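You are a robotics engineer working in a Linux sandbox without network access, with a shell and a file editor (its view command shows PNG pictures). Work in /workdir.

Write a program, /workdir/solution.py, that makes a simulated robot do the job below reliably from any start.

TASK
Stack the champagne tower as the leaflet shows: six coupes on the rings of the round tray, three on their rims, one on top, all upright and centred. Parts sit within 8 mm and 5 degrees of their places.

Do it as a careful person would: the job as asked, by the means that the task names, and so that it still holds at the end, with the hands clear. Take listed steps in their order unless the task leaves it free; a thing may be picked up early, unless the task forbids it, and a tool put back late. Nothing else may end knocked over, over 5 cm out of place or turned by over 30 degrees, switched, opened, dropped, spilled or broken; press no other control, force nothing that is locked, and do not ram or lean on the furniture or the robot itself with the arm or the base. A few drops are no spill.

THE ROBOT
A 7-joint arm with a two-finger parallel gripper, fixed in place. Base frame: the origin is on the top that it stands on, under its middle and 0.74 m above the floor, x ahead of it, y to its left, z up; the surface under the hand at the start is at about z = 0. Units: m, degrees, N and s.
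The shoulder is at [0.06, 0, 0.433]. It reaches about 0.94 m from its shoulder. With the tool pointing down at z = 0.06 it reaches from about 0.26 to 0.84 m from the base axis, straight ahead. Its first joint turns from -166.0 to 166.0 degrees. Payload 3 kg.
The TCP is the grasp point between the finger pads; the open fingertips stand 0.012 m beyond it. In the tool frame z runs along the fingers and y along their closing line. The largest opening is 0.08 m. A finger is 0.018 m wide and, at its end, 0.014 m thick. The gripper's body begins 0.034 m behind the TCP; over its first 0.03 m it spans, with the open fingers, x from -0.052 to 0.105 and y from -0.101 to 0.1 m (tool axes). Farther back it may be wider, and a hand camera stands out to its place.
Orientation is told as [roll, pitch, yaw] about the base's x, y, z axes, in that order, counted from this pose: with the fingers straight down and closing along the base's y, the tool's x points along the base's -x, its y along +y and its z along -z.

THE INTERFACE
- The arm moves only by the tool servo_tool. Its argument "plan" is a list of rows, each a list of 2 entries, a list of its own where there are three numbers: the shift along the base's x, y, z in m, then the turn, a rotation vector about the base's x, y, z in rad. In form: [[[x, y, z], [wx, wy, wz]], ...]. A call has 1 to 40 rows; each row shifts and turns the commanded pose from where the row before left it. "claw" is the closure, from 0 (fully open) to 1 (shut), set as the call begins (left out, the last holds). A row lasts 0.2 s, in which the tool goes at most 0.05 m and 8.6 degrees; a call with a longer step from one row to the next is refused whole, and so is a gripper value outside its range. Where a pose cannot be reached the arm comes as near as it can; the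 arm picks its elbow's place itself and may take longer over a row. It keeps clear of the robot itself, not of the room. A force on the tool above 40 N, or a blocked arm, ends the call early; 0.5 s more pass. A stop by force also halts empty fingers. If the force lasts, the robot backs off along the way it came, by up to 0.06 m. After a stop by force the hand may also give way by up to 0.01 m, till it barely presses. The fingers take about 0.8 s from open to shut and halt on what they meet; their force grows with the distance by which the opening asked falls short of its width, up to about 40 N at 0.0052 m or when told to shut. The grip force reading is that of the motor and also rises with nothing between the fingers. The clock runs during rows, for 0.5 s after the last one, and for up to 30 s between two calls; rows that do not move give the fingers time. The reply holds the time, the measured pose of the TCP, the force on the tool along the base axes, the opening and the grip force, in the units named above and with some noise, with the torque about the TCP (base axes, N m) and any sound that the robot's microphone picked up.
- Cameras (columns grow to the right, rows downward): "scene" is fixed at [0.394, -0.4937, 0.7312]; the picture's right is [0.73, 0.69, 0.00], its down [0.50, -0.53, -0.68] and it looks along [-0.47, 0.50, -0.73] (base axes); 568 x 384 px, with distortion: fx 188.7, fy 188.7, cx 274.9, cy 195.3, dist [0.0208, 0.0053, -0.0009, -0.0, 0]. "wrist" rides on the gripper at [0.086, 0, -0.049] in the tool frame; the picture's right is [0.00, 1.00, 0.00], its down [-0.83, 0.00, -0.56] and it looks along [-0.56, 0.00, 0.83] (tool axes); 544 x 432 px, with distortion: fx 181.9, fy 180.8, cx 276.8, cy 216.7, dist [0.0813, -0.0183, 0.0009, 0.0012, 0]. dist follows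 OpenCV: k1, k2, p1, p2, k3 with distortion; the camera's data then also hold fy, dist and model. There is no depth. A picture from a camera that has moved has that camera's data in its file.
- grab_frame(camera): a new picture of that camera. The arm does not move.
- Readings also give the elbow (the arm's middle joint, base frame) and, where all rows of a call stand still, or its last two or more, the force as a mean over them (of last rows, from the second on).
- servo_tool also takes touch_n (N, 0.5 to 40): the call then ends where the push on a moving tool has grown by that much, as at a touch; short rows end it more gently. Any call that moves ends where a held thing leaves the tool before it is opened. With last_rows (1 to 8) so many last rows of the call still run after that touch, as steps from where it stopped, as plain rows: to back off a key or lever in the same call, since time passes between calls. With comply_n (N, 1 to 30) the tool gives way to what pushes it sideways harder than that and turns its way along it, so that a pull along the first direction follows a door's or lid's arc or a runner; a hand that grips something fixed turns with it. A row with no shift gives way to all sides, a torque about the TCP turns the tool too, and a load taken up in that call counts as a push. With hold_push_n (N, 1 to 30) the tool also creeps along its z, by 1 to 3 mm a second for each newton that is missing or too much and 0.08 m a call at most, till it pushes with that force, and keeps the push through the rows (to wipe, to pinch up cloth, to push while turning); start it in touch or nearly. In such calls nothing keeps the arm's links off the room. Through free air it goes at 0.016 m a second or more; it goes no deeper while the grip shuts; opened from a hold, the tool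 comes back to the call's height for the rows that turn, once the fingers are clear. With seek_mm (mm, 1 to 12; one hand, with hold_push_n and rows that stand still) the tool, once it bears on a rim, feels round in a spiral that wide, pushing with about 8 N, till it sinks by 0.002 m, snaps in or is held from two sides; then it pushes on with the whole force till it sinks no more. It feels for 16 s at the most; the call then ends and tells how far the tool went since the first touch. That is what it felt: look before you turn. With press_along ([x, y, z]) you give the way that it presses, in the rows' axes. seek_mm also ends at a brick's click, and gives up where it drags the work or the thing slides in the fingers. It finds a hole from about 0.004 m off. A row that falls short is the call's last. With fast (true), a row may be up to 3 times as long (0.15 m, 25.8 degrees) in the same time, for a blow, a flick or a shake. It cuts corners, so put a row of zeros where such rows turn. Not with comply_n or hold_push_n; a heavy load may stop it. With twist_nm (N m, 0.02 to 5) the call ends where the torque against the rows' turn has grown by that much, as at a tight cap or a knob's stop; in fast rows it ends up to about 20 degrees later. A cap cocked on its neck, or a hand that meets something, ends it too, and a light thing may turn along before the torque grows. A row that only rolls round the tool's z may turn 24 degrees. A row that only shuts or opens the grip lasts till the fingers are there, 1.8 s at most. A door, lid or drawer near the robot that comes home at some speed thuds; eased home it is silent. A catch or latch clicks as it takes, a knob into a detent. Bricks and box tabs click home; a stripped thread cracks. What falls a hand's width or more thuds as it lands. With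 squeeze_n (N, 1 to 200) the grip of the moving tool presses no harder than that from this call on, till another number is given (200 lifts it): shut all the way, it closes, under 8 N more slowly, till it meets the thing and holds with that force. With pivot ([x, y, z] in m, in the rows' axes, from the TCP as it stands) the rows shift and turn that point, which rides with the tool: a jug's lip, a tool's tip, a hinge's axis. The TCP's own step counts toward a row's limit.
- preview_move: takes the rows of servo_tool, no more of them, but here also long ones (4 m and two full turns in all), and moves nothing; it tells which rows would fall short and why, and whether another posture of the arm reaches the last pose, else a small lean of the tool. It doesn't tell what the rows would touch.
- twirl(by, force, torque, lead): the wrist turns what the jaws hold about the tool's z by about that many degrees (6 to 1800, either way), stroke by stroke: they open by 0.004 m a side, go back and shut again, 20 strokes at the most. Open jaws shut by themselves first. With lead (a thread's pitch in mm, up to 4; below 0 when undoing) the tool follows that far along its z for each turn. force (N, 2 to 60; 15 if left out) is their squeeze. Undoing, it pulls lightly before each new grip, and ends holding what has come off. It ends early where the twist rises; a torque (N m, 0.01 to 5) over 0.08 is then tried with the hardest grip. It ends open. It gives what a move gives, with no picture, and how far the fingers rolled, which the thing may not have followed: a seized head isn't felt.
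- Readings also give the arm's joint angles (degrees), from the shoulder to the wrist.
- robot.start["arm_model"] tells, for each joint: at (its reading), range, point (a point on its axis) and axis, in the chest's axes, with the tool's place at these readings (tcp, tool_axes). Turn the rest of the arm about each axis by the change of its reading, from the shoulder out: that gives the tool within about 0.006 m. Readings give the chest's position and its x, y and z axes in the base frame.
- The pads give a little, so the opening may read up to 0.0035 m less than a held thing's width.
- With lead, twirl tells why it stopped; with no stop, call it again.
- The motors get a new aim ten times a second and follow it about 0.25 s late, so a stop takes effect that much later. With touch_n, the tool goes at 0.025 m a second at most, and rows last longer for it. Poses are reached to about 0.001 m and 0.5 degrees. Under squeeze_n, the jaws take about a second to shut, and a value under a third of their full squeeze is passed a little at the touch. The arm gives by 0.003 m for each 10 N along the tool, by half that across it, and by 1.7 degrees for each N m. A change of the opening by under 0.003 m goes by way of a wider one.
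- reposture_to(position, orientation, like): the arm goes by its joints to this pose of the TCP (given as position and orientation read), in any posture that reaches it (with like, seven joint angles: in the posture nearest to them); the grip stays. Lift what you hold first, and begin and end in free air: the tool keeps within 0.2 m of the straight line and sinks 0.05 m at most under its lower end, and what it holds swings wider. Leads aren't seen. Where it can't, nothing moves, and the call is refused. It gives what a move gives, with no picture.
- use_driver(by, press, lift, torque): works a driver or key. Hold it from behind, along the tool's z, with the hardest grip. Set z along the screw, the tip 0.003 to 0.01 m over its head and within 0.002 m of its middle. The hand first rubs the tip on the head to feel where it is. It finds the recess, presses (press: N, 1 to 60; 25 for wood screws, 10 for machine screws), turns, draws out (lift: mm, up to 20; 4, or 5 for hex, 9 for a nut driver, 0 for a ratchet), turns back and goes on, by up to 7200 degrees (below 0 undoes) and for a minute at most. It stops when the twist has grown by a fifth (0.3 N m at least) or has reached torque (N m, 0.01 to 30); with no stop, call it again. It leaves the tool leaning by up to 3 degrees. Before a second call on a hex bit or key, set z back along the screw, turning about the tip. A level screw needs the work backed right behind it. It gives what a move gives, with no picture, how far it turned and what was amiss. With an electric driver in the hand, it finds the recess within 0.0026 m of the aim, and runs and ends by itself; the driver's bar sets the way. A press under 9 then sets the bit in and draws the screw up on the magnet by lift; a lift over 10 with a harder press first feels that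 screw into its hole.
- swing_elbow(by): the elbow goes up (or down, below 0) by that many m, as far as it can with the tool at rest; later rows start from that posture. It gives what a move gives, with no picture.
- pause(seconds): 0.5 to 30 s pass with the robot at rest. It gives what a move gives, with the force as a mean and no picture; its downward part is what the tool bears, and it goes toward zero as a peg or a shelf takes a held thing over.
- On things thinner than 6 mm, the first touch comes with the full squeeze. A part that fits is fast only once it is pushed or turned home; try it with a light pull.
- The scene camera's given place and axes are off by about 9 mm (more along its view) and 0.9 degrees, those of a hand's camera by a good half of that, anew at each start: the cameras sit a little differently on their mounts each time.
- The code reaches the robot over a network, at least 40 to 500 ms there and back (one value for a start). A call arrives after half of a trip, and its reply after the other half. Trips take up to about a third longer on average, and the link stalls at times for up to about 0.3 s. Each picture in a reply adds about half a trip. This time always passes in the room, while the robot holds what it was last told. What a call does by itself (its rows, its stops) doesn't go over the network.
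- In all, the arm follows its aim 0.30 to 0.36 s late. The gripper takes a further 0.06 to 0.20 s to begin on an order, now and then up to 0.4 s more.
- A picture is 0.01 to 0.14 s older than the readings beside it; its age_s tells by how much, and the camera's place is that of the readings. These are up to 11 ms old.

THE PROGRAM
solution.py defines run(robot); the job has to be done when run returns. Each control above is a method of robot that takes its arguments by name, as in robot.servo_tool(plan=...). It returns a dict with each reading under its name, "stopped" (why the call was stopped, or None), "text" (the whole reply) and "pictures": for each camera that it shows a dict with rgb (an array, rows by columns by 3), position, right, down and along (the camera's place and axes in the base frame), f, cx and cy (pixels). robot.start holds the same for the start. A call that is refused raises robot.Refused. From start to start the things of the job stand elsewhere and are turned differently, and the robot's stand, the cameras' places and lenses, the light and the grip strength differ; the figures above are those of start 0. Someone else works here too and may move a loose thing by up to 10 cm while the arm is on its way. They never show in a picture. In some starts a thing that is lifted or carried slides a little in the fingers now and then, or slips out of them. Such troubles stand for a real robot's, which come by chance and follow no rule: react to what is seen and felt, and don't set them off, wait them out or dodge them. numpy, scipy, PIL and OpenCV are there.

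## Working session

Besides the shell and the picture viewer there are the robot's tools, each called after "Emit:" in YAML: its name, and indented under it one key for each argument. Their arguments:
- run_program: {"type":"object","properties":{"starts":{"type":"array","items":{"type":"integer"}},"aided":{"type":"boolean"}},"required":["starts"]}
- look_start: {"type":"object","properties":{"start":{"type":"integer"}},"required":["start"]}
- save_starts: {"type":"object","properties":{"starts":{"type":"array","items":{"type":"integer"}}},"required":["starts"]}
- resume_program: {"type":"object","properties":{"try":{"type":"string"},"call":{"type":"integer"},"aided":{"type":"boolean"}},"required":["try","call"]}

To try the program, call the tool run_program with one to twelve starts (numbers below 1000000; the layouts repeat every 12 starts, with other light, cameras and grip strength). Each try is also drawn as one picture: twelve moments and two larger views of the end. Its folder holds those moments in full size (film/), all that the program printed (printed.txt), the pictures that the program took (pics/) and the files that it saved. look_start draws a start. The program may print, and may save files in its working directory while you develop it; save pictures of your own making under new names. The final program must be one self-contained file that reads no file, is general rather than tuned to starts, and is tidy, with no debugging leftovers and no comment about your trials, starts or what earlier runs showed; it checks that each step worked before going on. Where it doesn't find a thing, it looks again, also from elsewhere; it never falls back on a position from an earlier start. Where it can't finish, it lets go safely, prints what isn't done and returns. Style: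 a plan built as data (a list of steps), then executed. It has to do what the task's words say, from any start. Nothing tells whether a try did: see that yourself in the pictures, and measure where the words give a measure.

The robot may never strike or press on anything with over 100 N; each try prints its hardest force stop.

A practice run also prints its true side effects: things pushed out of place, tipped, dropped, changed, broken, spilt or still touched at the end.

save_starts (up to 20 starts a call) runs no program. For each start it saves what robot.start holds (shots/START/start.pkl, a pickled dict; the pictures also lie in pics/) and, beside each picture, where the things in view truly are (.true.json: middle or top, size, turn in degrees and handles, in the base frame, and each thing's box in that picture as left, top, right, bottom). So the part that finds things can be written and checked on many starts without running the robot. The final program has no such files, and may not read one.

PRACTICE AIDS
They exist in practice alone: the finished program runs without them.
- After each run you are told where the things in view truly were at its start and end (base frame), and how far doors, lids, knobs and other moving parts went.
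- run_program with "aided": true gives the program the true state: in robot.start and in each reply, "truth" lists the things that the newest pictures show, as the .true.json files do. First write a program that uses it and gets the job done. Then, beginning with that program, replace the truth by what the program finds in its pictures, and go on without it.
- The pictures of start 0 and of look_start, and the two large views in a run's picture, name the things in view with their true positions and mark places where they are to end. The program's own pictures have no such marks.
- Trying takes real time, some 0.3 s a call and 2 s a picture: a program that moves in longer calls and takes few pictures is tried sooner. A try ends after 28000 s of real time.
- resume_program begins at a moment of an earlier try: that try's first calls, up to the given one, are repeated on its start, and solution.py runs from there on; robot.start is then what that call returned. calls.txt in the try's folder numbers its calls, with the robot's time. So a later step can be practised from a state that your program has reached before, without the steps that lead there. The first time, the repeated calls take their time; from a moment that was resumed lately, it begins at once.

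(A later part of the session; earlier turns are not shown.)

```bash
cd /workdir/dev; cat p1.py p2.py
```

```text
"""Stacks a champagne tower: six coupes on the tray's rings, three on their rims, one on top.

A coupe is as wide as the open jaws, so it is pinched by the wall of its bowl. The hand camera
finds the tray by its rings and the coupes by their gold rim and gold foot. It also measures how a
coupe hangs in the fingers before it is set down, and where it stands afterwards.
"""
import copy
from collections import namedtuple
from contextlib import suppress

import cv2
import numpy as np
from scipy import ndimage
from scipy.interpolate import interp1d
from scipy.optimize import least_squares
from scipy.spatial.transform import Rotation, Slerp

UP = np.array([0.0, 0.0, 1.0])
RANDOM = np.random.default_rng(0)   # varies lookouts and grips, so that a new attempt differs

# The coupe and the tray (m, degrees). A coupe's place is the middle of its foot's underside.
COUPE_HEIGHT = 0.090
COUPE_RADIUS = 0.041
FOOT_RADIUS = 0.031
WALL_RADIUS = 0.039
WALL_SLANT = 10.0
RIM_BAND = (0.0875, 0.0392)         # height and radius of the gold band at the rim
FOOT_BAND = (0.0014, 0.0301)        # the same at the foot
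TRAY_RADIUS = 0.148
TRAY_EDGE = 0.016
TRAY_FLOOR = 0.005
RING_RADIUS = 0.0336
RING_PITCH = 0.084
SLOTS = [(tier, index) for tier, count in enumerate((6, 3, 1)) for index in range(count)]
TOLERANCE = 0.005                   # a coupe farther from its mark is set again

# The leaflet is an easel: its width, its height, its depth, and how far its top lies back.
LEAFLET_WIDTH, LEAFLET_HEIGHT, LEAFLET_DEPTH, LEAFLET_SETBACK = 0.42, 0.265, 0.195, 0.134

# The robot: its shoulder, its links, and the plate and column that it stands on.
SHOULDER = np.array([0.06, 0.0, 0.433])
UPPER_ARM, FOREARM, WRIST_OFFSET, HAND_LENGTH = 0.327, 0.393, 0.088, 0.207
FOREARM_KINK = 12.0                 # degrees between the forearm's own axis and the line to the elbow
PLATE = (np.array([-0.25, -0.125, 0.0]), np.array([0.143, 0.216, 0.1]))
COLUMN_RADIUS = 0.075
FINGERS_DOWN = np.diag([-1.0, 1.0, -1.0])
AJAR, SHUT = 0.72, 1.0              # closures of the jaws


Coupe = namedtuple("Coupe", "foot axis")        # in the base frame, or in the tool's if it is held
Pose = namedtuple("Pose", "position axes")


class Setback(Exception):
    """A step did not turn out as it should; the job may go on after a new look."""


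def unit(vector):
    return vector / np.linalg.norm(vector, axis=-1, keepdims=True)


def dot(a, b):
    return (a * b).sum(axis=-1)


def heading(degrees):
    """The level unit vector at this bearing."""
    angle = np.radians(degrees)
    return np.stack([np.cos(angle), np.sin(angle), np.zeros_like(angle)], axis=-1)


def bearing(vector):
    return np.degrees(np.arctan2(vector[..., 1], vector[..., 0]))


def wrap(degrees):
    return (degrees + 180.0) % 360.0 - 180.0


def turn(vector):
    """The matrix of a rotation vector (rad)."""
    return Rotation.from_rotvec(vector).as_matrix()


def apart(a, b):
    """The distance between two places, seen from above."""
    return np.linalg.norm((np.asarray(a) - np.asarray(b))[..., :2], axis=-1)


def upright(coupe):
    return coupe.axis[2] > 0.97


def lying(foot, direction):
    """A coupe on its side, with its foot on this spot and its bowl at this bearing from there."""
    rise = (COUPE_RADIUS - FOOT_RADIUS) / COUPE_HEIGHT
    return Coupe(foot + FOOT_RADIUS * UP, unit(heading(direction) + rise * UP))


def tower_places(tray):
    """The places of the three tiers, for a tray given as x, y and the bearing of a corner ring."""
    middle = np.array([tray[0], tray[1], TRAY_FLOOR])
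    corners = heading(tray[2] + np.array([0.0, 120.0, 240.0])) * RING_PITCH / np.sqrt(3)
    return [middle + np.vstack([2 * corners, -corners]),
            middle + corners + COUPE_HEIGHT * UP,
            middle + [2 * COUPE_HEIGHT * UP]]


# ---------------------------------------------------------------------------------------- seeing

Ring = namedtuple("Ring", "paint centre axis radius")
CONTRAST = {"gold": 0.10, "light": 0.25}    # what a painted line surely has over its ground
TRUST = 0.15                                # so much less of a coupe need show where one is known to be


class View:
    """A picture with its camera, as maps of goldenness and of lightness."""

    def __init__(self, picture):
        rgb = np.asarray(picture["rgb"], np.float32) + 12
        self.maps = {"gold": np.log(rgb[..., :2].mean(axis=2) / rgb[..., 2]),
                     "light": np.log(rgb.mean(axis=2))}
        axes = np.stack([picture["right"], picture["down"], picture["along"]], axis=1)
        self.axes = Rotation.from_matrix(axes).as_matrix()
        self.position = np.array(picture["position"], float)
        self.focal = np.array([picture["f"], picture.get("fy", picture["f"])])
        self.middle = np.array([picture["cx"], picture["cy"]])
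        self.dist = [float(k) for k in picture.get("dist", np.zeros(5))]

    def mounted(self, error):
        """The same view with the camera shifted (mm) and turned (degrees) in its own axes."""
        view = copy.copy(self)
        view.position = self.position + self.axes @ error[:3] / 1000
        view.axes = self.axes @ turn(np.radians(error[3:]))
        return view

    def riding(self, pose):
        """The same view, told in the frame of the tool that stood at this pose."""
        view = copy.copy(self)
        view.position, view.axes = (self.position - pose.position) @ pose.axes, pose.axes.T @ self.axes
        return view

    def filtered(self, function):
        view = copy.copy(self)
        view.maps = {paint: function(level) for paint, level in self.maps.items()}
        return view

    def project(self, points):
        """Pixels of points; what lies behind or far beside the lens lands outside the picture."""
        local = (points - self.position) @ self.axes
        depth = np.maximum(local[..., 2], np.hypot(local[..., 0], local[..., 1]) / 2 + 1e-6)
        x, y = local[..., 0] / depth, local[..., 1] / depth
        k1, k2, p1, p2, k3 = self.dist
        r2 = x * x + y * y
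        gain = 1 + r2 * (k1 + r2 * (k2 + r2 * k3))
        bent = np.stack([x * gain + 2 * p1 * x * y + p2 * (r2 + 2 * x * x),
                         y * gain + 2 * p2 * x * y + p1 * (r2 + 2 * y * y)], axis=-1)
        return np.where(local[..., 2:] > 0, bent * self.focal + self.middle, -100.0)

    def shows(self, points):
        """How well points show: 1 if near and well inside the picture, above the fingers."""
        share = self.project(points) / self.maps["light"].shape[::-1]
        inside = ((share > (0.13, 0.16)) & (share < (0.87, 0.62))).all(axis=-1)
        return inside * np.minimum(0.45 / np.linalg.norm(points - self.position, axis=-1), 1.0) ** 2

    def sample(self, paint, pixels):
        """A map's values at a table of pixels, NaN outside the picture."""
        return cv2.remap(self.maps[paint], pixels.astype(np.float32), None, cv2.INTER_LINEAR,
                         borderMode=cv2.BORDER_CONSTANT, borderValue=np.nan)

    def pixel_size(self, point):
        """How many metres a pixel spans at this point."""
        return np.linalg.norm(point - self.position) / self.focal[0]


class Grid:
    """A square of points seen from above."""

    def __init__(self, centre, half, step):
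        self.step = step
        ticks = np.arange(-half, half, step)
        self.flat = np.stack(np.meshgrid(centre[0] + ticks, centre[1] + ticks, [0.0],
                                         indexing="ij"), axis=-1)[:, :, 0]

    def at(self, height):
        return self.flat + height * UP

    def shifted(self, values, offset):
        """For each point, the value that lies this far from it."""
        shift = np.float32([[1, 0, -offset[1] / self.step], [0, 1, -offset[0] / self.step]])
        return cv2.warpAffine(values, shift, values.shape[::-1])

    def ring_votes(self, view, paint, height, radius, side):
        """For each point, the share of a level ring round it that shows as a painted line."""
        level = view.sample(paint, view.project(self.at(height)))
        votes = np.zeros_like(level)
        ways = heading(np.arange(0.0, 360.0, 15.0))
        for way in ways:
            ground = np.maximum(self.shifted(level, -side * way), self.shifted(level, side * way))
            line = np.nan_to_num(np.clip((level - ground) / CONTRAST[paint], 0, 1))
            votes += self.shifted(line, radius * way)
        return votes / len(ways)

    def peaks(self, votes, least, spacing):
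        """The points with the most votes, best first."""
        votes, found = votes.copy(), []
        while votes.max() >= least:
            found.append(self.flat[np.unravel_index(votes.argmax(), votes.shape)])
            votes[apart(self.flat, found[-1]) < spacing] = 0
        return found


def ring_points(ring, count=60):
    across = unit(np.cross(ring.axis, [1.0, 0.01, 0.02]))
    plane = np.stack([across, np.cross(ring.axis, across)])
    return ring.centre + ring.radius * heading(np.arange(count) * 360.0 / count)[:, :2] @ plane


def trace(view, ring, reach):
    """Looks across a ring, up to reach (mm) off, for the rising and falling edge of its line.

    Gives the pixels found, the normals that turn a pixel offset into mm, and which ones count.
    """
    points = ring_points(ring)
    pixels = view.project(points)
    along = np.roll(pixels, -1, axis=0) - np.roll(pixels, 1, axis=0) + 1e-9
    normal = unit(along[:, ::-1] * [1, -1])
    slopes = [((view.project(points + nudge) - pixels) * normal).sum(axis=1)
              for nudge in np.eye(3) / 1000]
    scale = np.clip(np.linalg.norm(slopes, axis=0), 0.6, 8.0)[:, None]
    fine, margin = 4, 28
    half = int(reach * fine)
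    offsets = np.arange(-half - margin, half + margin + 1) / fine
    profile = view.sample(ring.paint, pixels[:, None] + offsets[:, None] * (scale * normal)[:, None])
    inside = np.isfinite(profile).all(axis=1)
    rise = 2.5 * fine * ndimage.gaussian_filter1d(np.nan_to_num(profile), 0.6 * fine, order=1)
    centres = np.arange(margin, margin + 2 * half + 1)
    strength = np.max([np.maximum(rise[:, centres - k], 0) * np.maximum(-rise[:, centres + k], 0)
                       for k in range(4, 14)], axis=0) ** 0.5
    best = (strength * (1 - 0.4 * (offsets[centres] / reach) ** 2)).argmax(axis=1)
    clear = strength[np.arange(len(best)), best] > 0.6 * CONTRAST[ring.paint]
    return pixels + offsets[centres[best], None] * scale * normal, normal / scale, inside & clear


def fit_rings(model, guess, leeway, reaches):
    """Adjusts the numbers in guess till the (view, ring) pairs of model lie on their lines.

    Gives the numbers, and for each pair the share of the ring that agrees with them.
    """
    guess = np.array(guess, float)
    steps = np.zeros(len(guess))

    def misses(steps, traces):
        return [((view.project(ring_points(ring)) - found) * normal).sum(axis=1)[clear]
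                for (view, ring), (found, normal, clear) in zip(model(guess + steps * leeway), traces)]

    for reach in reaches:
        traces = [trace(view, ring, reach) for view, ring in model(guess + steps * leeway)]
        steps = least_squares(lambda s: np.concatenate(misses(s, traces) + [s]), steps,
                              loss="cauchy", f_scale=reach / 5, max_nfev=12).x
    shares = [np.sum(np.abs(miss) < 1.2) / len(clear)
              for miss, (_, _, clear) in zip(misses(steps, traces), traces)]
    return guess + steps * leeway, np.array(shares)


def tray_rings(tray):
    return [Ring("light", place, UP, RING_RADIUS) for place in tower_places(tray)[0]]


def coupe_rings(foot, axis=UP):
    return [Ring("gold", foot + height * axis, axis, radius) for height, radius in (RIM_BAND, FOOT_BAND)]


def spot_tray(view, centre, half):
    """Searches one view for the pattern of six rings. Gives the tray and how well it shows."""
    grid = Grid(centre, half, 0.003)
    side = np.clip(2.2 * view.pixel_size(np.append(centre[:2], 0.0)), 0.006, 0.011)
    votes = grid.ring_votes(view, "light", TRAY_FLOOR, RING_RADIUS, side)
    votes = np.maximum(cv2.dilate(votes, np.ones((3, 3))) - cv2.blur(votes, (11, 11)), 0)
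    best = (None, 0.0)
    for angle in np.arange(0.0, 120.0, 3.0):
        total = np.mean([grid.shifted(votes, place) for place in tower_places([0, 0, angle])[0]], axis=0)
        if total.max() > best[1]:
            x, y, _ = grid.flat[np.unravel_index(total.argmax(), total.shape)]
            best = (np.array([x, y, angle]), total.max())
    return best


def calibrate(views, tray):
    """Finds the tray and the error of the hand camera's mount from views of the tray's rings."""
    def model(numbers):
        rings = tray_rings(numbers[:3])
        return [(view, ring) for view in (v.mounted(numbers[3:]) for v in views) for ring in rings]

    leeway = np.array([0.02, 0.02, 5, 6, 6, 6, 1, 1, 1])
    numbers, shares = fit_rings(model, np.append(tray, np.zeros(6)), leeway, (9, 6, 3, 2))
    return numbers[:3], numbers[3:], shares.reshape(len(views), -1).mean(axis=1)


def tray_stays(views, tray):
    """Whether the tray is still at this place; two of its rings must show well in each view."""
    def model(numbers):
        return [(view, ring) for view in views for ring in tray_rings(numbers)]

    found, shares = fit_rings(model, tray, np.array([0.005, 0.005, 3.0]), (3, 2))
    shift = apart(tower_places(found)[0], tower_places(tray)[0]).max()
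    note("tray again", shift, np.sort(shares)[-2 * len(views):].mean())
    return shift < 0.004 and np.sort(shares)[-2 * len(views):].mean() > 0.45


def measure_coupe(views, coupe, reaches=(5, 3, 2)):
    """Refines the place of a coupe at rest. Gives it, and the shares of rim and foot per view."""
    def moved(numbers):
        return Coupe(coupe.foot + [numbers[0], numbers[1], 0.0], turn(numbers[2] * UP) @ coupe.axis)

    numbers, shares = fit_rings(lambda n: [(view, ring) for view in views for ring in coupe_rings(*moved(n))],
                                np.zeros(3), np.array([0.01, 0.01, 0.15]), reaches)
    return moved(numbers), shares.reshape(-1, 2)


def coupe_votes(views, grid, height):
    """For each point, how well an upright coupe shows there in its two best views."""
    votes = [0.65 * grid.ring_votes(view, "gold", height + RIM_BAND[0], RIM_BAND[1], 0.006)
             + 0.35 * grid.ring_votes(view, "gold", height + FOOT_BAND[0], FOOT_BAND[1], 0.006)
             for view in views]
    return np.sort(votes, axis=0)[-2:].mean(axis=0)


def find_coupes(views, centre, half, height, known):
    """The feet of what may be upright coupes at this height within a square, with how well each shows."""
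    grid = Grid(centre, half + 0.05, 0.002)
    guesses = [(foot, TRUST) for foot in known if np.isclose(foot[2], height)]
    guesses += [(peak + height * UP, 0.0) for peak in grid.peaks(coupe_votes(views, grid, height), 0.3, 0.05)]
    found = []
    for foot, trust in guesses:
        coupe, shares = measure_coupe(views, Coupe(foot, UP))
        found.append((trust + np.sort(shares @ [0.65, 0.35])[-2:].mean(), coupe.foot))
    return found


def stands_apart(foot, feet):
    return all(np.linalg.norm(foot - other) > 0.07 for other in feet)


def best_apart(found):
    """The feet of the coupes that show well enough, best first, each only once."""
    feet = []
    for quality, foot in sorted(found, key=lambda item: -item[0]):
        if quality > 0.43 and stands_apart(foot, feet):
            feet.append(foot)
    return feet


def count_coupes(views, tray, known):
    """The feet of the coupes on the table, on the tray and on each other; ten at the most."""
    middle = np.append(tray[:2], 0.0)
    found = [item for item in find_coupes(views, tray, 0.6, 0.0, known) if apart(item[1], middle) > TRAY_RADIUS]
    areas = [(middle + [TRAY_FLOOR * UP], TRAY_RADIUS)] + [(marks, 0.02) for marks in tower_places(tray)[1:]]
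    for places, within in areas:
        tier = [item for item in find_coupes(views, tray, TRAY_RADIUS, places[0, 2], known)
                if apart(item[1], places).min() <= within]
        found += tier
        if len(best_apart(tier)) < 2:
            break
    note("count", [round(q, 2) for q, f in sorted(found, key=lambda item: -item[0]) if any(f is g for g in best_apart(found))])
    return best_apart(found)[:len(SLOTS)]


def measure_tilted(views, coupe, reaches=(6, 4, 2, 2)):
    """Refines the place and the axis of a coupe. Gives it, and the shares of rim and foot per view."""
    across = unit(np.cross(coupe.axis, [1.0, 0.01, 0.02]))
    ways = np.stack([across, np.cross(coupe.axis, across)])
    rim = coupe.foot + COUPE_HEIGHT * coupe.axis

    def moved(numbers):
        axis = unit(coupe.axis + numbers[3:] @ ways)
        return Coupe(rim + numbers[:3] - COUPE_HEIGHT * axis, axis)

    numbers, shares = fit_rings(lambda n: [(view, ring) for view in views for ring in coupe_rings(*moved(n))],
                                np.zeros(5), np.array([0.01, 0.01, 0.01, 0.15, 0.15]), reaches)
    return moved(numbers), shares.reshape(-1, 2)


def measure_held(view, coupe, pose):
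    """Finds a held coupe that may have slid down, or swung about the closing line, from how it hung."""
    def attempt(drop, swing):
        swung = turn(np.radians(swing) * pose.axes[:, 1])
        foot = pose.position + swung @ (coupe.foot - pose.position) - drop * UP
        return measure_tilted([view], Coupe(foot, swung @ coupe.axis))

    found = [attempt(0.0, 0.0)]
    if found[0][1].sum() < 1.3:
        found += [attempt(drop, swing) for drop in (0.0, 0.007, 0.014) for swing in (-16, -8, 0, 8, 16)]
    return max(found, key=lambda result: result[1].sum())


def unexplained(view, coupes):
    """The same view, reduced to the gold lines that none of these coupes accounts for."""
    rings = [view.project(ring_points(ring)).round().astype(np.int32)
             for coupe in coupes for ring in coupe_rings(*coupe)]
    known = cv2.polylines(np.zeros_like(view.maps["gold"]), rings, True, 1.0, 3)

    def lines(level):
        line = np.clip((level - cv2.medianBlur(level, 5)) / CONTRAST["gold"], 0, 1)
        return np.maximum(cv2.dilate(line * (1 - known), np.ones((3, 3))), 0.15 * known)

    return view.filtered(lines)


def spot_fallen(views, grid, top):
    """Guesses at a coupe in any pose up to this height, from points that lie on lines in all the views."""
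    def agreement(height):
        each = np.array([view.sample("gold", view.project(grid.at(height))) for view in views])
        return np.nansum(each, axis=0) / np.maximum(np.isfinite(each).sum(axis=0), 3)

    margin = int(0.11 / grid.step)
    votes = np.pad(np.dstack([agreement(height) for height in np.arange(0.0, top, grid.step)]), margin)
    strides = np.array(votes.strides) // votes.itemsize
    bright = np.argpartition(-votes.ravel(), 6000)[:6000]
    guesses = []
    for rise in np.radians(np.arange(-20.0, 81.0, 10.0)):
        for axis in np.cos(rise) * heading(np.arange(0.0, 360.0, 10.0 / np.cos(rise))) + np.sin(rise) * UP:
            model = np.vstack([ring_points(ring, 20) for ring in coupe_rings(np.zeros(3), axis)])
            offsets = np.rint(model / grid.step).astype(int) @ strides
            cells, counts = np.unique(bright[:, None] - offsets, return_counts=True)
            cells = cells[np.argsort(-counts)[:30]]
            scores = votes.take(cells[:, None] + offsets).mean(axis=1)
            index = np.array(np.unravel_index(cells[scores.argmax()], votes.shape)) - margin
            guesses.append((scores.max(), Coupe(grid.flat[0, 0] + grid.step * index, axis)))
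    return [coupe for _, coupe in sorted(guesses, key=lambda guess: -guess[0])[:6]]


def find_fallen(views, tray, feet):
    """The coupes that lie, lean or are caught in the tower, as many as are missing from those that stand."""
    def judged(guess, lines):
        coupe, shares = measure_tilted(views, guess)
        points = np.array([ring_points(ring) for ring in coupe_rings(*coupe)])
        fresh = [np.nan_to_num(view.sample("gold", view.project(points))).mean() for view in lines]
        return min(np.sort(shares @ [0.65, 0.35])[-3:].mean(), np.sort(fresh)[-3:].mean()), coupe

    coupes = [Coupe(foot, UP) for foot in feet]
    while len(coupes) < len(SLOTS):
        lines = [unexplained(view, coupes) for view in views]
        guesses = spot_fallen(lines, Grid(tray, 0.68, 0.004), 0.11) + spot_fallen(lines, Grid(tray, 0.18, 0.004), 0.28)
        quality, coupe = max((judged(guess, lines) for guess in guesses), key=lambda item: item[0])
        note("fallen", quality, coupe.foot + 0.045 * coupe.axis, bearing(coupe.axis), np.degrees(np.arccos(coupe.axis[2])))
        if quality < 0.43:
            break
        coupes.append(coupe)
    return [coupe for coupe in coupes[len(feet):] if not upright(coupe) or coupe.foot[2] > 0.02]
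```

```bash
cd /workdir/dev; cat p2b.py p3.py
```

```text
def spot_leaflet(views, tray):
    """Searches round the tray for a leaning sheet on which the views show the same print.

    Gives the middle of its lower edge and the level direction into it, or None.
    """
    step = 0.012
    gaps = np.arange(0.15, 0.36, 0.008)
    sides = np.arange(-0.36, 0.36, step)
    rises = np.arange(0.05, 1.0, 0.045)
    soft = [view.filtered(lambda level: cv2.GaussianBlur(level, (0, 0), 2.0)) for view in views]

    def best_at(angle):
        into, along = heading(angle), heading(angle + 90.0)
        edges = np.append(tray[:2], 0.0) + gaps[:, None, None] * into + sides[:, None] * along
        face = edges[:, :, None] + rises[:, None] * (LEAFLET_SETBACK * into + LEAFLET_HEIGHT * UP)
        prints = []
        for view in soft:
            level = view.sample("light", view.project(face.reshape(-1, len(rises), 3)))
            level = np.nan_to_num(level - cv2.blur(np.nan_to_num(level), (5, 5)))
            prints.append(np.tanh(level / 0.1).reshape(face.shape[:3]))
        alike = (np.sum(prints, axis=0) ** 2 - np.sum(np.square(prints), axis=0)).mean(axis=2)
        alike = ndimage.uniform_filter1d(alike, int(LEAFLET_WIDTH / step), mode="constant")
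        index = np.unravel_index(alike.argmax(), alike.shape)
        return alike[index], angle, edges[index]

    coarse = sorted((best_at(angle) for angle in np.arange(0.0, 360.0, 5.0)), key=lambda b: b[0])
    score, angle, edge = max((best_at(coarse[-1][1] + change) for change in np.arange(-4.0, 5.0)),
                             key=lambda b: b[0])
    return (edge, heading(angle)) if score > 2 * coarse[len(coarse) // 2][0] else None


# -------------------------------------------------------------------------------------- planning

Grip = namedtuple("Grip", "held way_out cost")  # the coupe, and the way off it, in the tool's frame
Transfer = namedtuple("Transfer", "source target grip pick_axes put_axes")

HOVER = 0.045                       # the hand looks at a coupe from this far off its grip
LIFT = 0.03
OVER_RIMS = 0.025                   # a carried foot passes this far over what is under it
LOOKOUT_HEIGHT = 0.38
ROOMY, TIGHT = 4.5, 9.0             # costs of a rescue: up to which it is done at once, and at all


def hand_outline():
    """Points on the fingers, the body, the camera and the flange, in the tool's frame."""
    def block(xs, ys, zs):
        return np.stack(np.meshgrid(xs, ys, zs), axis=-1).reshape(-1, 3)

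    across = np.linspace(-0.1, 0.1, 9)
    flange = 0.055 * heading(np.arange(0.0, 360.0, 45.0))
    return np.vstack([block([-0.009, 0.009], [-0.026, -0.011, 0.011, 0.026], [0.012]),
                      block([-0.011, 0.011], [-0.034, 0.034], [-0.015]),
                      block([-0.03, 0.03], across, [-0.034, -0.1]),
                      block([-0.052], across, [-0.045]),
                      block([0.067, 0.105], [-0.022, 0.022], [-0.034, -0.07]),
                      *(flange - depth * UP for depth in (0.14, 0.2, 0.27, 0.33))])


HAND = hand_outline()
UNDER_WRIST = np.vstack([0.085 * heading(np.arange(0.0, 360.0, 60.0)) - 0.07 * UP, -0.115 * UP])


def wrist_of(poses):
    """The wrist, told from the shoulder, and the way from it to the hand's axis.

    The arm is taken to lie in one plane with the fingers.
    """
    fingers = poses.axes[..., 2]
    flange = poses.position - HAND_LENGTH * fingers - SHOULDER
    offset = unit(flange - dot(flange, fingers)[..., None] * fingers)
    return flange - WRIST_OFFSET * offset, offset


def outline(poses, held=None):
    """For each of one or more poses, points on the wrist, the hand and the coupe that it holds."""
    points = [HAND]
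    if held is not None:
        points += [ring_points(Ring(None, held.foot + height * held.axis, held.axis, radius), 10)
                   for height, radius in ((0.0, FOOT_RADIUS), (0.065, 0.037), (COUPE_HEIGHT, COUPE_RADIUS))]
    hand = poses.position[..., None, :] + np.vstack(points) @ np.swapaxes(poses.axes, -1, -2)
    return np.concatenate([hand, SHOULDER + wrist_of(poses)[0][..., None, :] + UNDER_WRIST], axis=-2)


def raised(pose, height):
    return Pose(pose.position + height * UP, pose.axes)


def drawn_out(pose, grip, distance):
    return Pose(pose.position + pose.axes @ grip.way_out * distance, pose.axes)


def held_in(pose, coupe):
    return Coupe((coupe.foot - pose.position) @ pose.axes, coupe.axis @ pose.axes)


def hanging(pose, held):
    return Coupe(pose.position + pose.axes @ held.foot, pose.axes @ held.axis)


def holding_pose(coupe, held, axes):
    """The tool's pose, as near to these axes as can be, that brings the held coupe to this place."""
    axes = Rotation.align_vectors([coupe.axis], [axes @ held.axis])[0].as_matrix() @ axes
    return Pose(coupe.foot - axes @ held.foot, axes)


def poses_round(coupe, held):
    """All such poses round the coupe's axis in which the fingers point more or less down."""
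    turns = turn(np.radians(np.arange(0.0, 360.0, 7.5))[:, None] * coupe.axis)
    axes = turns @ holding_pose(coupe, held, FINGERS_DOWN).axes
    axes = axes[axes[:, 2, 2] < -0.5]
    return Pose(coupe.foot - axes @ held.foot, axes)


def bite(held):
    """Where the fingers have a held coupe: how far over its foot, and how far from its axis."""
    return np.array([-held.foot @ held.axis, np.linalg.norm(np.cross(held.foot, held.axis))])


def pinch_at(edge, inward, closing, lean):
    """A grip over an edge of an upright coupe at the origin, leaning along that edge (degrees)."""
    cos, sin = np.cos(np.radians(lean)), np.sin(np.radians(lean))
    fingers = cos * inward + sin * np.cross(closing, inward)
    depth = 0.0165 - 0.012 * cos - 0.009 * abs(sin)
    pose = Pose(edge + depth * inward, np.stack([np.cross(closing, fingers), closing, fingers], axis=-1))
    return Grip(held_in(pose, Coupe(np.zeros(3), UP)), -inward @ pose.axes, (lean / 25.0) ** 2)


def wall_grips(leans):
    slant = turn(np.radians([0.0, WALL_SLANT, 0.0]))
    rim = np.array([WALL_RADIUS, 0.0, COUPE_HEIGHT])
    return [pinch_at(rim, -slant[:, 2], side * slant[:, 0], lean) for side in (1, -1) for lean in leans]


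UPRIGHT_GRIPS = wall_grips((0.0, 12.0, 22.0, 32.0, 40.0))
RIGHTING_GRIPS = [grip._replace(cost=0.0) for grip in wall_grips((0.0, -30.0, -37.0, -44.0))]
FOOT_GRIPS = [pinch_at(np.array([FOOT_RADIUS, 0.0, 0.002]), -heading(0.0), side * UP, 0.0)._replace(cost=4.0)
              for side in (1, -1)]


def to_polar(pose):
    """Distance from the base, bearing, height, roll, pitch, and the yaw against the bearing."""
    offset = pose.position - SHOULDER
    roll, pitch, yaw = Rotation.from_matrix(pose.axes @ FINGERS_DOWN).as_euler("xyz", degrees=True).T
    twist = wrap(yaw - bearing(offset) - 45.0) + 45.0
    return np.stack([apart(offset, 0), bearing(offset), pose.position[..., 2], roll, pitch, twist], axis=-1)


def from_polar(polar):
    distance, angle, height, roll, pitch, twist = np.asarray(polar, float).T
    position = SHOULDER * [1, 1, 0] + distance[..., None] * heading(angle) + height[..., None] * UP
    angles = np.stack([roll, pitch, twist + angle], axis=-1)
    return Pose(position, Rotation.from_euler("xyz", angles, degrees=True).as_matrix() @ FINGERS_DOWN)


def beyond(value, limit, scale):
    """A cost that grows from 0 at the limit to 1 one scale past it."""
    return np.maximum((value - limit) / scale, 0.0) ** 2


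def strain(poses):
    """The cost of poses that bring the arm's joints near their ends, or its elbow far aside."""
    fingers = poses.axes[..., 2]
    wrist, offset = wrist_of(poses)
    span = np.linalg.norm(wrist, axis=-1)
    at_wrist = np.arccos(np.clip((span**2 + FOREARM**2 - UPPER_ARM**2) / (2 * span * FOREARM), -1, 1))
    bend = np.degrees(np.arctan2(dot(wrist, offset), dot(wrist, fingers)) - at_wrist) - FOREARM_KINK
    swing = np.degrees(np.arccos(np.clip(dot(np.cross(offset, fingers), unit(np.cross(UP, wrist))), -1, 1)))
    twist = wrap(bearing(-np.einsum("...i,...ij->...j", offset, poses.axes)) - 45.0) + 45.0
    return (beyond(span, 0.25, -0.015) + beyond(span, 0.67, 0.025) + beyond(bend, 5.0, -12.0)
            + beyond(swing, 22.0, 15.0) + beyond(twist, -75.0, -15.0) + beyond(twist, 170.0, 15.0)
            + (twist / 140.0) ** 2)


def gap_to(foot, points):
    """How far points lie from a coupe and from all that is under it."""
    return np.maximum(apart(points, foot) - COUPE_RADIUS, points[..., 2] - foot[2] - COUPE_HEIGHT)


def bears(foot, other):
    return apart(foot, other) < 2 * COUPE_RADIUS and other[2] > foot[2] + 0.05


class Table:
    """What is known to stand round the robot."""

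    def __init__(self):
        self.tray = self.leaflet = None
        self.feet, self.fallen, self.ever_seen = [], [], []

    def update(self, views):
        """Takes the coupes from the views; one that is hidden by those that it bears is still there."""
        known, self.feet = self.feet, count_coupes(views, self.tray, self.feet)
        self.feet += [foot for foot in known if self.covered(foot) and stands_apart(foot, self.feet)]
        self.fallen = find_fallen(views, self.tray, self.feet)
        self.ever_seen += self.feet

    def add(self, coupe):
        if upright(coupe):
            self.feet.append(coupe.foot)
        else:
            self.fallen.append(coupe)

    def remove(self, coupe):
        self.feet = [foot for foot in self.feet if foot is not coupe.foot]
        self.fallen = [other for other in self.fallen if other is not coupe]

    def obstacles(self, but=None):
        """The feet of the coupes; a fallen one counts as two that stand at its ends."""
        ends = [coupe.foot + length * coupe.axis - 0.035 * UP
                for coupe in self.fallen if coupe.foot is not but for length in (0.01, 0.08)]
        return [foot for foot in self.feet if foot is not but] + ends

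    def mark(self, slot):
        return tower_places(self.tray)[slot[0]][slot[1]]

    def place(self, slot):
        """Where a coupe is set: a hair outside its mark, as the rims all but touch."""
        mark = self.mark(slot)
        return mark + (0.015, 0.03, 0.0)[slot[0]] * np.append(mark[:2] - self.tray[:2], 0.0)

    def covered(self, foot):
        return any(bears(foot, other) for other in self.obstacles())

    def uppermost(self, foot):
        """The coupe that has to go first if this one is to be moved: itself, or one over it."""
        return next((self.uppermost(other) for other in self.feet if bears(foot, other)), foot)

    def settled(self, foot, slot):
        """Whether a coupe stands well enough on a mark; one that bears others is left if it may be."""
        return np.linalg.norm(foot - self.mark(slot)) < (1.6 if self.covered(foot) else 1.0) * TOLERANCE

    def open_slots(self):
        """The marks without a coupe: tier by tier, those with a coupe in the way first, then the nearest."""
        slots = [slot for slot in SLOTS if not any(self.settled(foot, slot) for foot in self.feet)]
        return sorted(slots, key=lambda slot: (slot[0], not self.in_the_way(slot), apart(self.mark(slot), SHOULDER)))

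    def spare(self):
        return [foot for foot in self.feet if not any(self.settled(foot, slot) for slot in SLOTS)]

    def in_the_way(self, slot):
        return [foot for foot in self.spare() if np.linalg.norm(foot - self.mark(slot)) < 2 * COUPE_RADIUS]

    def clearance(self, points, obstacles):
        """How far points lie from the table, the coupes, the tray, the leaflet and the robot's stand."""
        height = points[..., 2]
        gaps = [height, np.maximum(PLATE[0] - points, points - PLATE[1]).max(axis=-1),
                apart(points, SHOULDER) - COLUMN_RADIUS]
        gaps += [gap_to(foot, points) for foot in obstacles]
        if self.tray is not None:
            gaps.append(np.maximum(apart(points[..., :2], self.tray[:2]) - TRAY_RADIUS, height - TRAY_EDGE))
            edge, into = self.leaflet
            depth = (points - edge) @ into
            beside = np.abs((points - edge) @ np.cross(UP, into)) - LEAFLET_WIDTH / 2
            before = 0.9 * (height * LEAFLET_SETBACK / LEAFLET_HEIGHT - depth)
            gaps.append(np.max([beside, before, height - LEAFLET_HEIGHT], axis=0) - 0.012)
            gaps.append(LEAFLET_DEPTH - depth)
        return np.min(gaps, axis=0)

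    def bounds(self):
        """The ways to the two sides and to the front, and how far the job's things reach along each."""
        into = self.leaflet[1]
        ways = np.array([np.cross(UP, into), np.cross(into, UP), -into])
        reaches = [ways @ foot + COUPE_RADIUS for foot in self.ever_seen] + [ways[:, :2] @ self.tray[:2] + TRAY_RADIUS]
        return ways, np.max(reaches, axis=0)

    def overhang(self, points):
        """How far points reach out sideways past the job's things; other things and walls stand there."""
        if self.tray is None:
            return np.zeros(points.shape[:-1])
        ways, reaches = (part[:2] for part in self.bounds())
        low = reaches + 0.04
        high = np.max([reaches + 0.01, ways[:, :2] @ self.tray[:2] + 0.33, ways @ SHOULDER + 0.3], axis=0)
        return (points @ ways.T - np.where(points[..., 2:] < 0.21, low, high)).max(axis=-1)

    def crowding(self, poses, obstacles, held=None):
        """The cost of poses in which the hand or its coupe comes near things or strays outside."""
        points = outline(poses, held)
        gap = self.clearance(points, obstacles).min(axis=1)
        return (beyond(gap, 0.014, -0.005) + beyond(gap, 0.04, -0.04)
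                + beyond(self.overhang(points).max(axis=1), 0.0, 0.02))

    def easiest(self, coupe, grip, but, count):
        """The cost and the tool's axes of the easiest ways to have a coupe here, and to rise from there."""
        poses = poses_round(coupe, grip.held)
        lift = HOVER if coupe.foot[2] > 2 * COUPE_HEIGHT else COUPE_HEIGHT + OVER_RIMS
        crowding = [self.crowding(way, self.obstacles(but)) for way in (poses, drawn_out(poses, grip, HOVER))]
        costs = np.maximum(*crowding) + np.maximum(strain(poses), strain(raised(poses, lift)))
        return [(costs[index], poses.axes[index]) for index in np.argsort(costs)[:count]]

    def pairings(self, sources, targets, grips, but):
        """Ways to bring any of the sources to any of the targets, each with its cost."""
        options = []
        for grip in grips:
            picks = [(cost, source, axes)
                     for source in sources for cost, axes in self.easiest(source, grip, source.foot, 2)]
            puts = [(cost, target, axes) for target in targets for cost, axes in self.easiest(target, grip, but, 3)]
            options += [(grip.cost + pick_cost + put_cost + 3.0 * apart(source.foot, target.foot),
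                         Transfer(source, target, grip, pick_axes, put_axes))
                        for pick_cost, source, pick_axes in picks for put_cost, target, put_axes in puts]
        return options

    def transfers(self, slot):
        """Ways to fill a slot; a coupe that is in its way goes first."""
        place = self.place(slot)
        blocking = min(self.in_the_way(slot), key=lambda foot: apart(foot, place), default=None)
        feet = self.spare() if blocking is None else [blocking]
        sources = [Coupe(foot, UP) for foot in feet if not self.covered(foot)]
        return self.pairings(sources, [Coupe(place, UP)], UPRIGHT_GRIPS, blocking)

    def vacant(self, feet, but=None):
        """Whether there is room for a coupe on these spots of the table."""
        rims = feet * [1, 1, 0] + 0.07 * UP
        ways, reaches = self.bounds()
        return (self.clearance(rims, self.obstacles(but)) > 0.058) & (rims @ ways.T < reaches - 0.025).all(axis=-1)

    def refuge(self, pose, held, source):
        """A free spot for a held coupe that is nearer than the place it came from, or None."""
        foot = hanging(pose, held).foot
        spots = Grid(foot, 0.16, 0.02).at(0.0).reshape(-1, 3)
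        spots = spots[self.vacant(spots) & (apart(spots, foot) < apart(source.foot, foot) - 0.03)]
        first = holding_pose(Coupe(np.zeros(3), UP), held, pose.axes)
        poses = Pose(first.position + spots, np.broadcast_to(first.axes, (len(spots), 3, 3)))
        spots = spots[self.crowding(poses, self.obstacles()) + strain(poses) < 2.0]
        return Coupe(spots[apart(spots, foot).argmin()], UP) if len(spots) and upright(source) else None

    def free_spots(self, foot):
        """The spots to which a coupe could be moved, the near ones mostly first."""
        spots = Grid(self.tray, 0.5, 0.04).at(0.0).reshape(-1, 3)
        spots = spots[self.vacant(spots, foot)]
        return spots[np.argsort(apart(spots, foot) + RANDOM.uniform(0.0, 0.4, len(spots)))]

    def best_grasp(self, coupe, grips, but):
        """The cost and the tool's pose of the easiest way to have a coupe here with any of the grips."""
        grasps = [(cost, holding_pose(coupe, grip.held, axes))
                  for grip in grips for cost, axes in self.easiest(coupe, grip, but, 1)]
        return min(grasps, key=lambda grasp: grasp[0], default=(np.inf, None))

    def rescues(self, fallen):
        """Ways to stand a fallen coupe up on a free spot, or else to lay it where that can be done."""
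        def handy(coupe):
            ends = np.array([coupe.foot, coupe.foot + COUPE_HEIGHT * coupe.axis])
            return (self.vacant(ends, fallen.foot).all()
                    and self.best_grasp(coupe, RIGHTING_GRIPS[3::4], fallen.foot)[0] < 1.5)

        spots = self.free_spots(fallen.foot)
        options = self.pairings([fallen], [Coupe(spot, UP) for spot in spots[:40]], RIGHTING_GRIPS, fallen.foot)
        if self.best_grasp(fallen, FOOT_GRIPS, fallen.foot)[0] < TIGHT:
            laid = [lying(spot - COUPE_HEIGHT / 2 * heading(angle), angle)
                    for spot in spots[:80] for angle in RANDOM.uniform(0.0, 36.0) + np.arange(0.0, 360.0, 36.0)]
            options += self.pairings([fallen], list(filter(handy, laid)), FOOT_GRIPS, fallen.foot)
        return options

    def hemming_in(self, fallen):
        """The coupe that is most in the way of taking up a fallen one, in a list; empty if none is."""
        bare = copy.copy(self)
        bare.feet = []
        cost, pose = bare.best_grasp(fallen, RIGHTING_GRIPS + FOOT_GRIPS, fallen.foot)
        if cost > ROOMY:
            return []
        gaps = [(gap_to(foot, outline(pose)).min(), index) for index, foot in enumerate(self.feet)]
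        return [self.feet[index] for gap, index in sorted(gaps)[:1] if gap < 0.014]

    def clearings(self):
        """Ways to set aside a coupe that stands on one that is off its mark, or that hems in a fallen one."""
        hindering = [foot for slot in self.open_slots() for foot in self.in_the_way(slot) if self.covered(foot)]
        hindering += [foot for coupe in self.fallen for foot in self.hemming_in(coupe)]
        options = []
        for foot in map(self.uppermost, hindering):
            targets = [Coupe(spot, UP) for spot in self.free_spots(foot)
                       if all(apart(spot, coupe.foot) > 0.25 for coupe in self.fallen)]
            if not self.covered(foot):
                options += self.pairings([Coupe(foot, UP)], targets[:20], UPRIGHT_GRIPS, foot)
        return options

    def route(self, start, end, held=None, but=None):
        """Poses that lead round the base from start to over end, and down to it.

        A coupe is carried low for as long as the way is clear; the empty hand rises early.
        """
        first, last = to_polar(start), to_polar(end)
        shares = np.linspace(0.0, 1.0, 25)
        lowest = max(first[2], last[2])
        far = apart(start.position, end.position) > 0.025 or np.abs(last - first)[3:].max() > 20.0
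        levels = [lowest] + [level for level in (0.208, 0.25, 0.3, 0.34, 0.39) if level > lowest and far]
        obstacles, options = self.obstacles(but), []
        needed = max(strain(start), strain(end))
        delay = 1.0 - 0.7 * shares if held else 1.0 + 0.5 * shares

        def costs(polar):
            poses = from_polar(polar)
            return self.crowding(poses, obstacles, held) + np.maximum(strain(poses) - needed, 0)

        for bulge in (0.0, 0.05, -0.05, 0.11, -0.12, -0.2):
            low = first + shares[:, None] * (last - first)
            low[:, 0] += bulge * np.sin(np.pi * shares)
            low[:, 2] = first[2]
            before = np.maximum.accumulate(costs(low) * (shares > 0))
            for level in levels:
                high = low + (level - first[2]) * np.eye(6)[2]
                after = np.maximum.accumulate(costs(high)[::-1])[::-1]
                total = np.maximum(before, after) + 20.0 * (level - first[2]) * delay + 5.0 * abs(bulge)
                rise = total.argmin()
                options.append((total[rise], np.vstack([low[:rise + 1], high[rise:]])))
        polar = min(options, key=lambda option: option[0])[1]
        gaps = self.clearance(outline(from_polar(polar), held), obstacles).min(axis=1)
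        if gaps.min() < min(gaps[0], 0.0):
            raise Setback("there is no clear way")
        return [from_polar(row) for row in polar[1:]] + [end]

    def area(self):
        """Points at the height of a rim, wherever a coupe may stand round the tray."""
        points = Grid(self.tray, 0.5, 0.08).at(COUPE_HEIGHT).reshape(-1, 3)
        return points[(apart(points[:, :2], self.tray[:2]) < 0.5) & (self.clearance(points, []) > 0.03)]

    def high_poses(self):
        """Poses high over the table that keep well off the walls."""
        middle = bearing(np.append(self.tray[:2], 0.0) - SHOULDER) + RANDOM.uniform(-6.0, 6.0)
        polar = np.stack(np.meshgrid(np.linspace(0.33, 0.65, 5), middle + np.arange(-60.0, 61.0, 12.0),
                                     LOOKOUT_HEIGHT, 0.0, (0.0, 12.0, 24.0), np.arange(-60.0, 61.0, 30.0)),
                         axis=-1).reshape(-1, 6)
        poses = from_polar(polar)
        return from_polar(polar[self.crowding(poses, self.feet) + strain(poses) < 0.6])

    def room(self, poses):
        """How much room there is round the hand in these poses."""
        points = outline(poses)
        return np.minimum(self.clearance(points, self.obstacles()), 0.05 - self.overhang(points)).min(axis=-1)

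    def open_air(self):
        poses = self.high_poses()
        best = self.room(poses).argmax()
        return Pose(poses.position[best], poses.axes[best])

    def lookouts(self, lens, targets, count):
        """High poses from which the hand camera shows the targets from several sides."""
        poses = self.high_poses()
        free = np.ones(len(poses.position), bool)
        shown = lens.shows(np.einsum("nki,nij->nkj", targets - poses.position[:, None], poses.axes))
        cameras = poses.position + poses.axes @ lens.position
        wanted, chosen = np.ones(len(targets)), []
        while len(chosen) < count and free.any():
            best = np.argmax(np.where(free, shown @ wanted, -1.0))
            wanted *= 0.25 ** shown[best]
            free &= apart(cameras, cameras[best]) > 0.1
            chosen.append(Pose(poses.position[best], poses.axes[best]))
        return sorted(chosen, key=lambda pose: bearing(pose.position - SHOULDER))


def over_tray(tray):
    """Lookouts that keep the hand close over the tray, turned so that the camera's mount shows."""
    offset = np.append(tray[:2], 0.0) - SHOULDER
    out = unit(offset * [1, 1, 0])
    poses = []
    for ahead, aside, pitch, twist in ((-0.15, 0.0, 0, 0), (0.02, 0.14, 18, -50), (0.08, 0.0, 24, 0),
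                                       (0.02, -0.14, 18, 50), (-0.05, 0.0, 12, 90)):
        spot = offset + ahead * out + aside * np.cross(UP, out)
        poses.append(from_polar([np.clip(apart(spot, 0), 0.3, 0.66), bearing(spot), LOOKOUT_HEIGHT, 0.0, pitch, twist]))
    return poses
```

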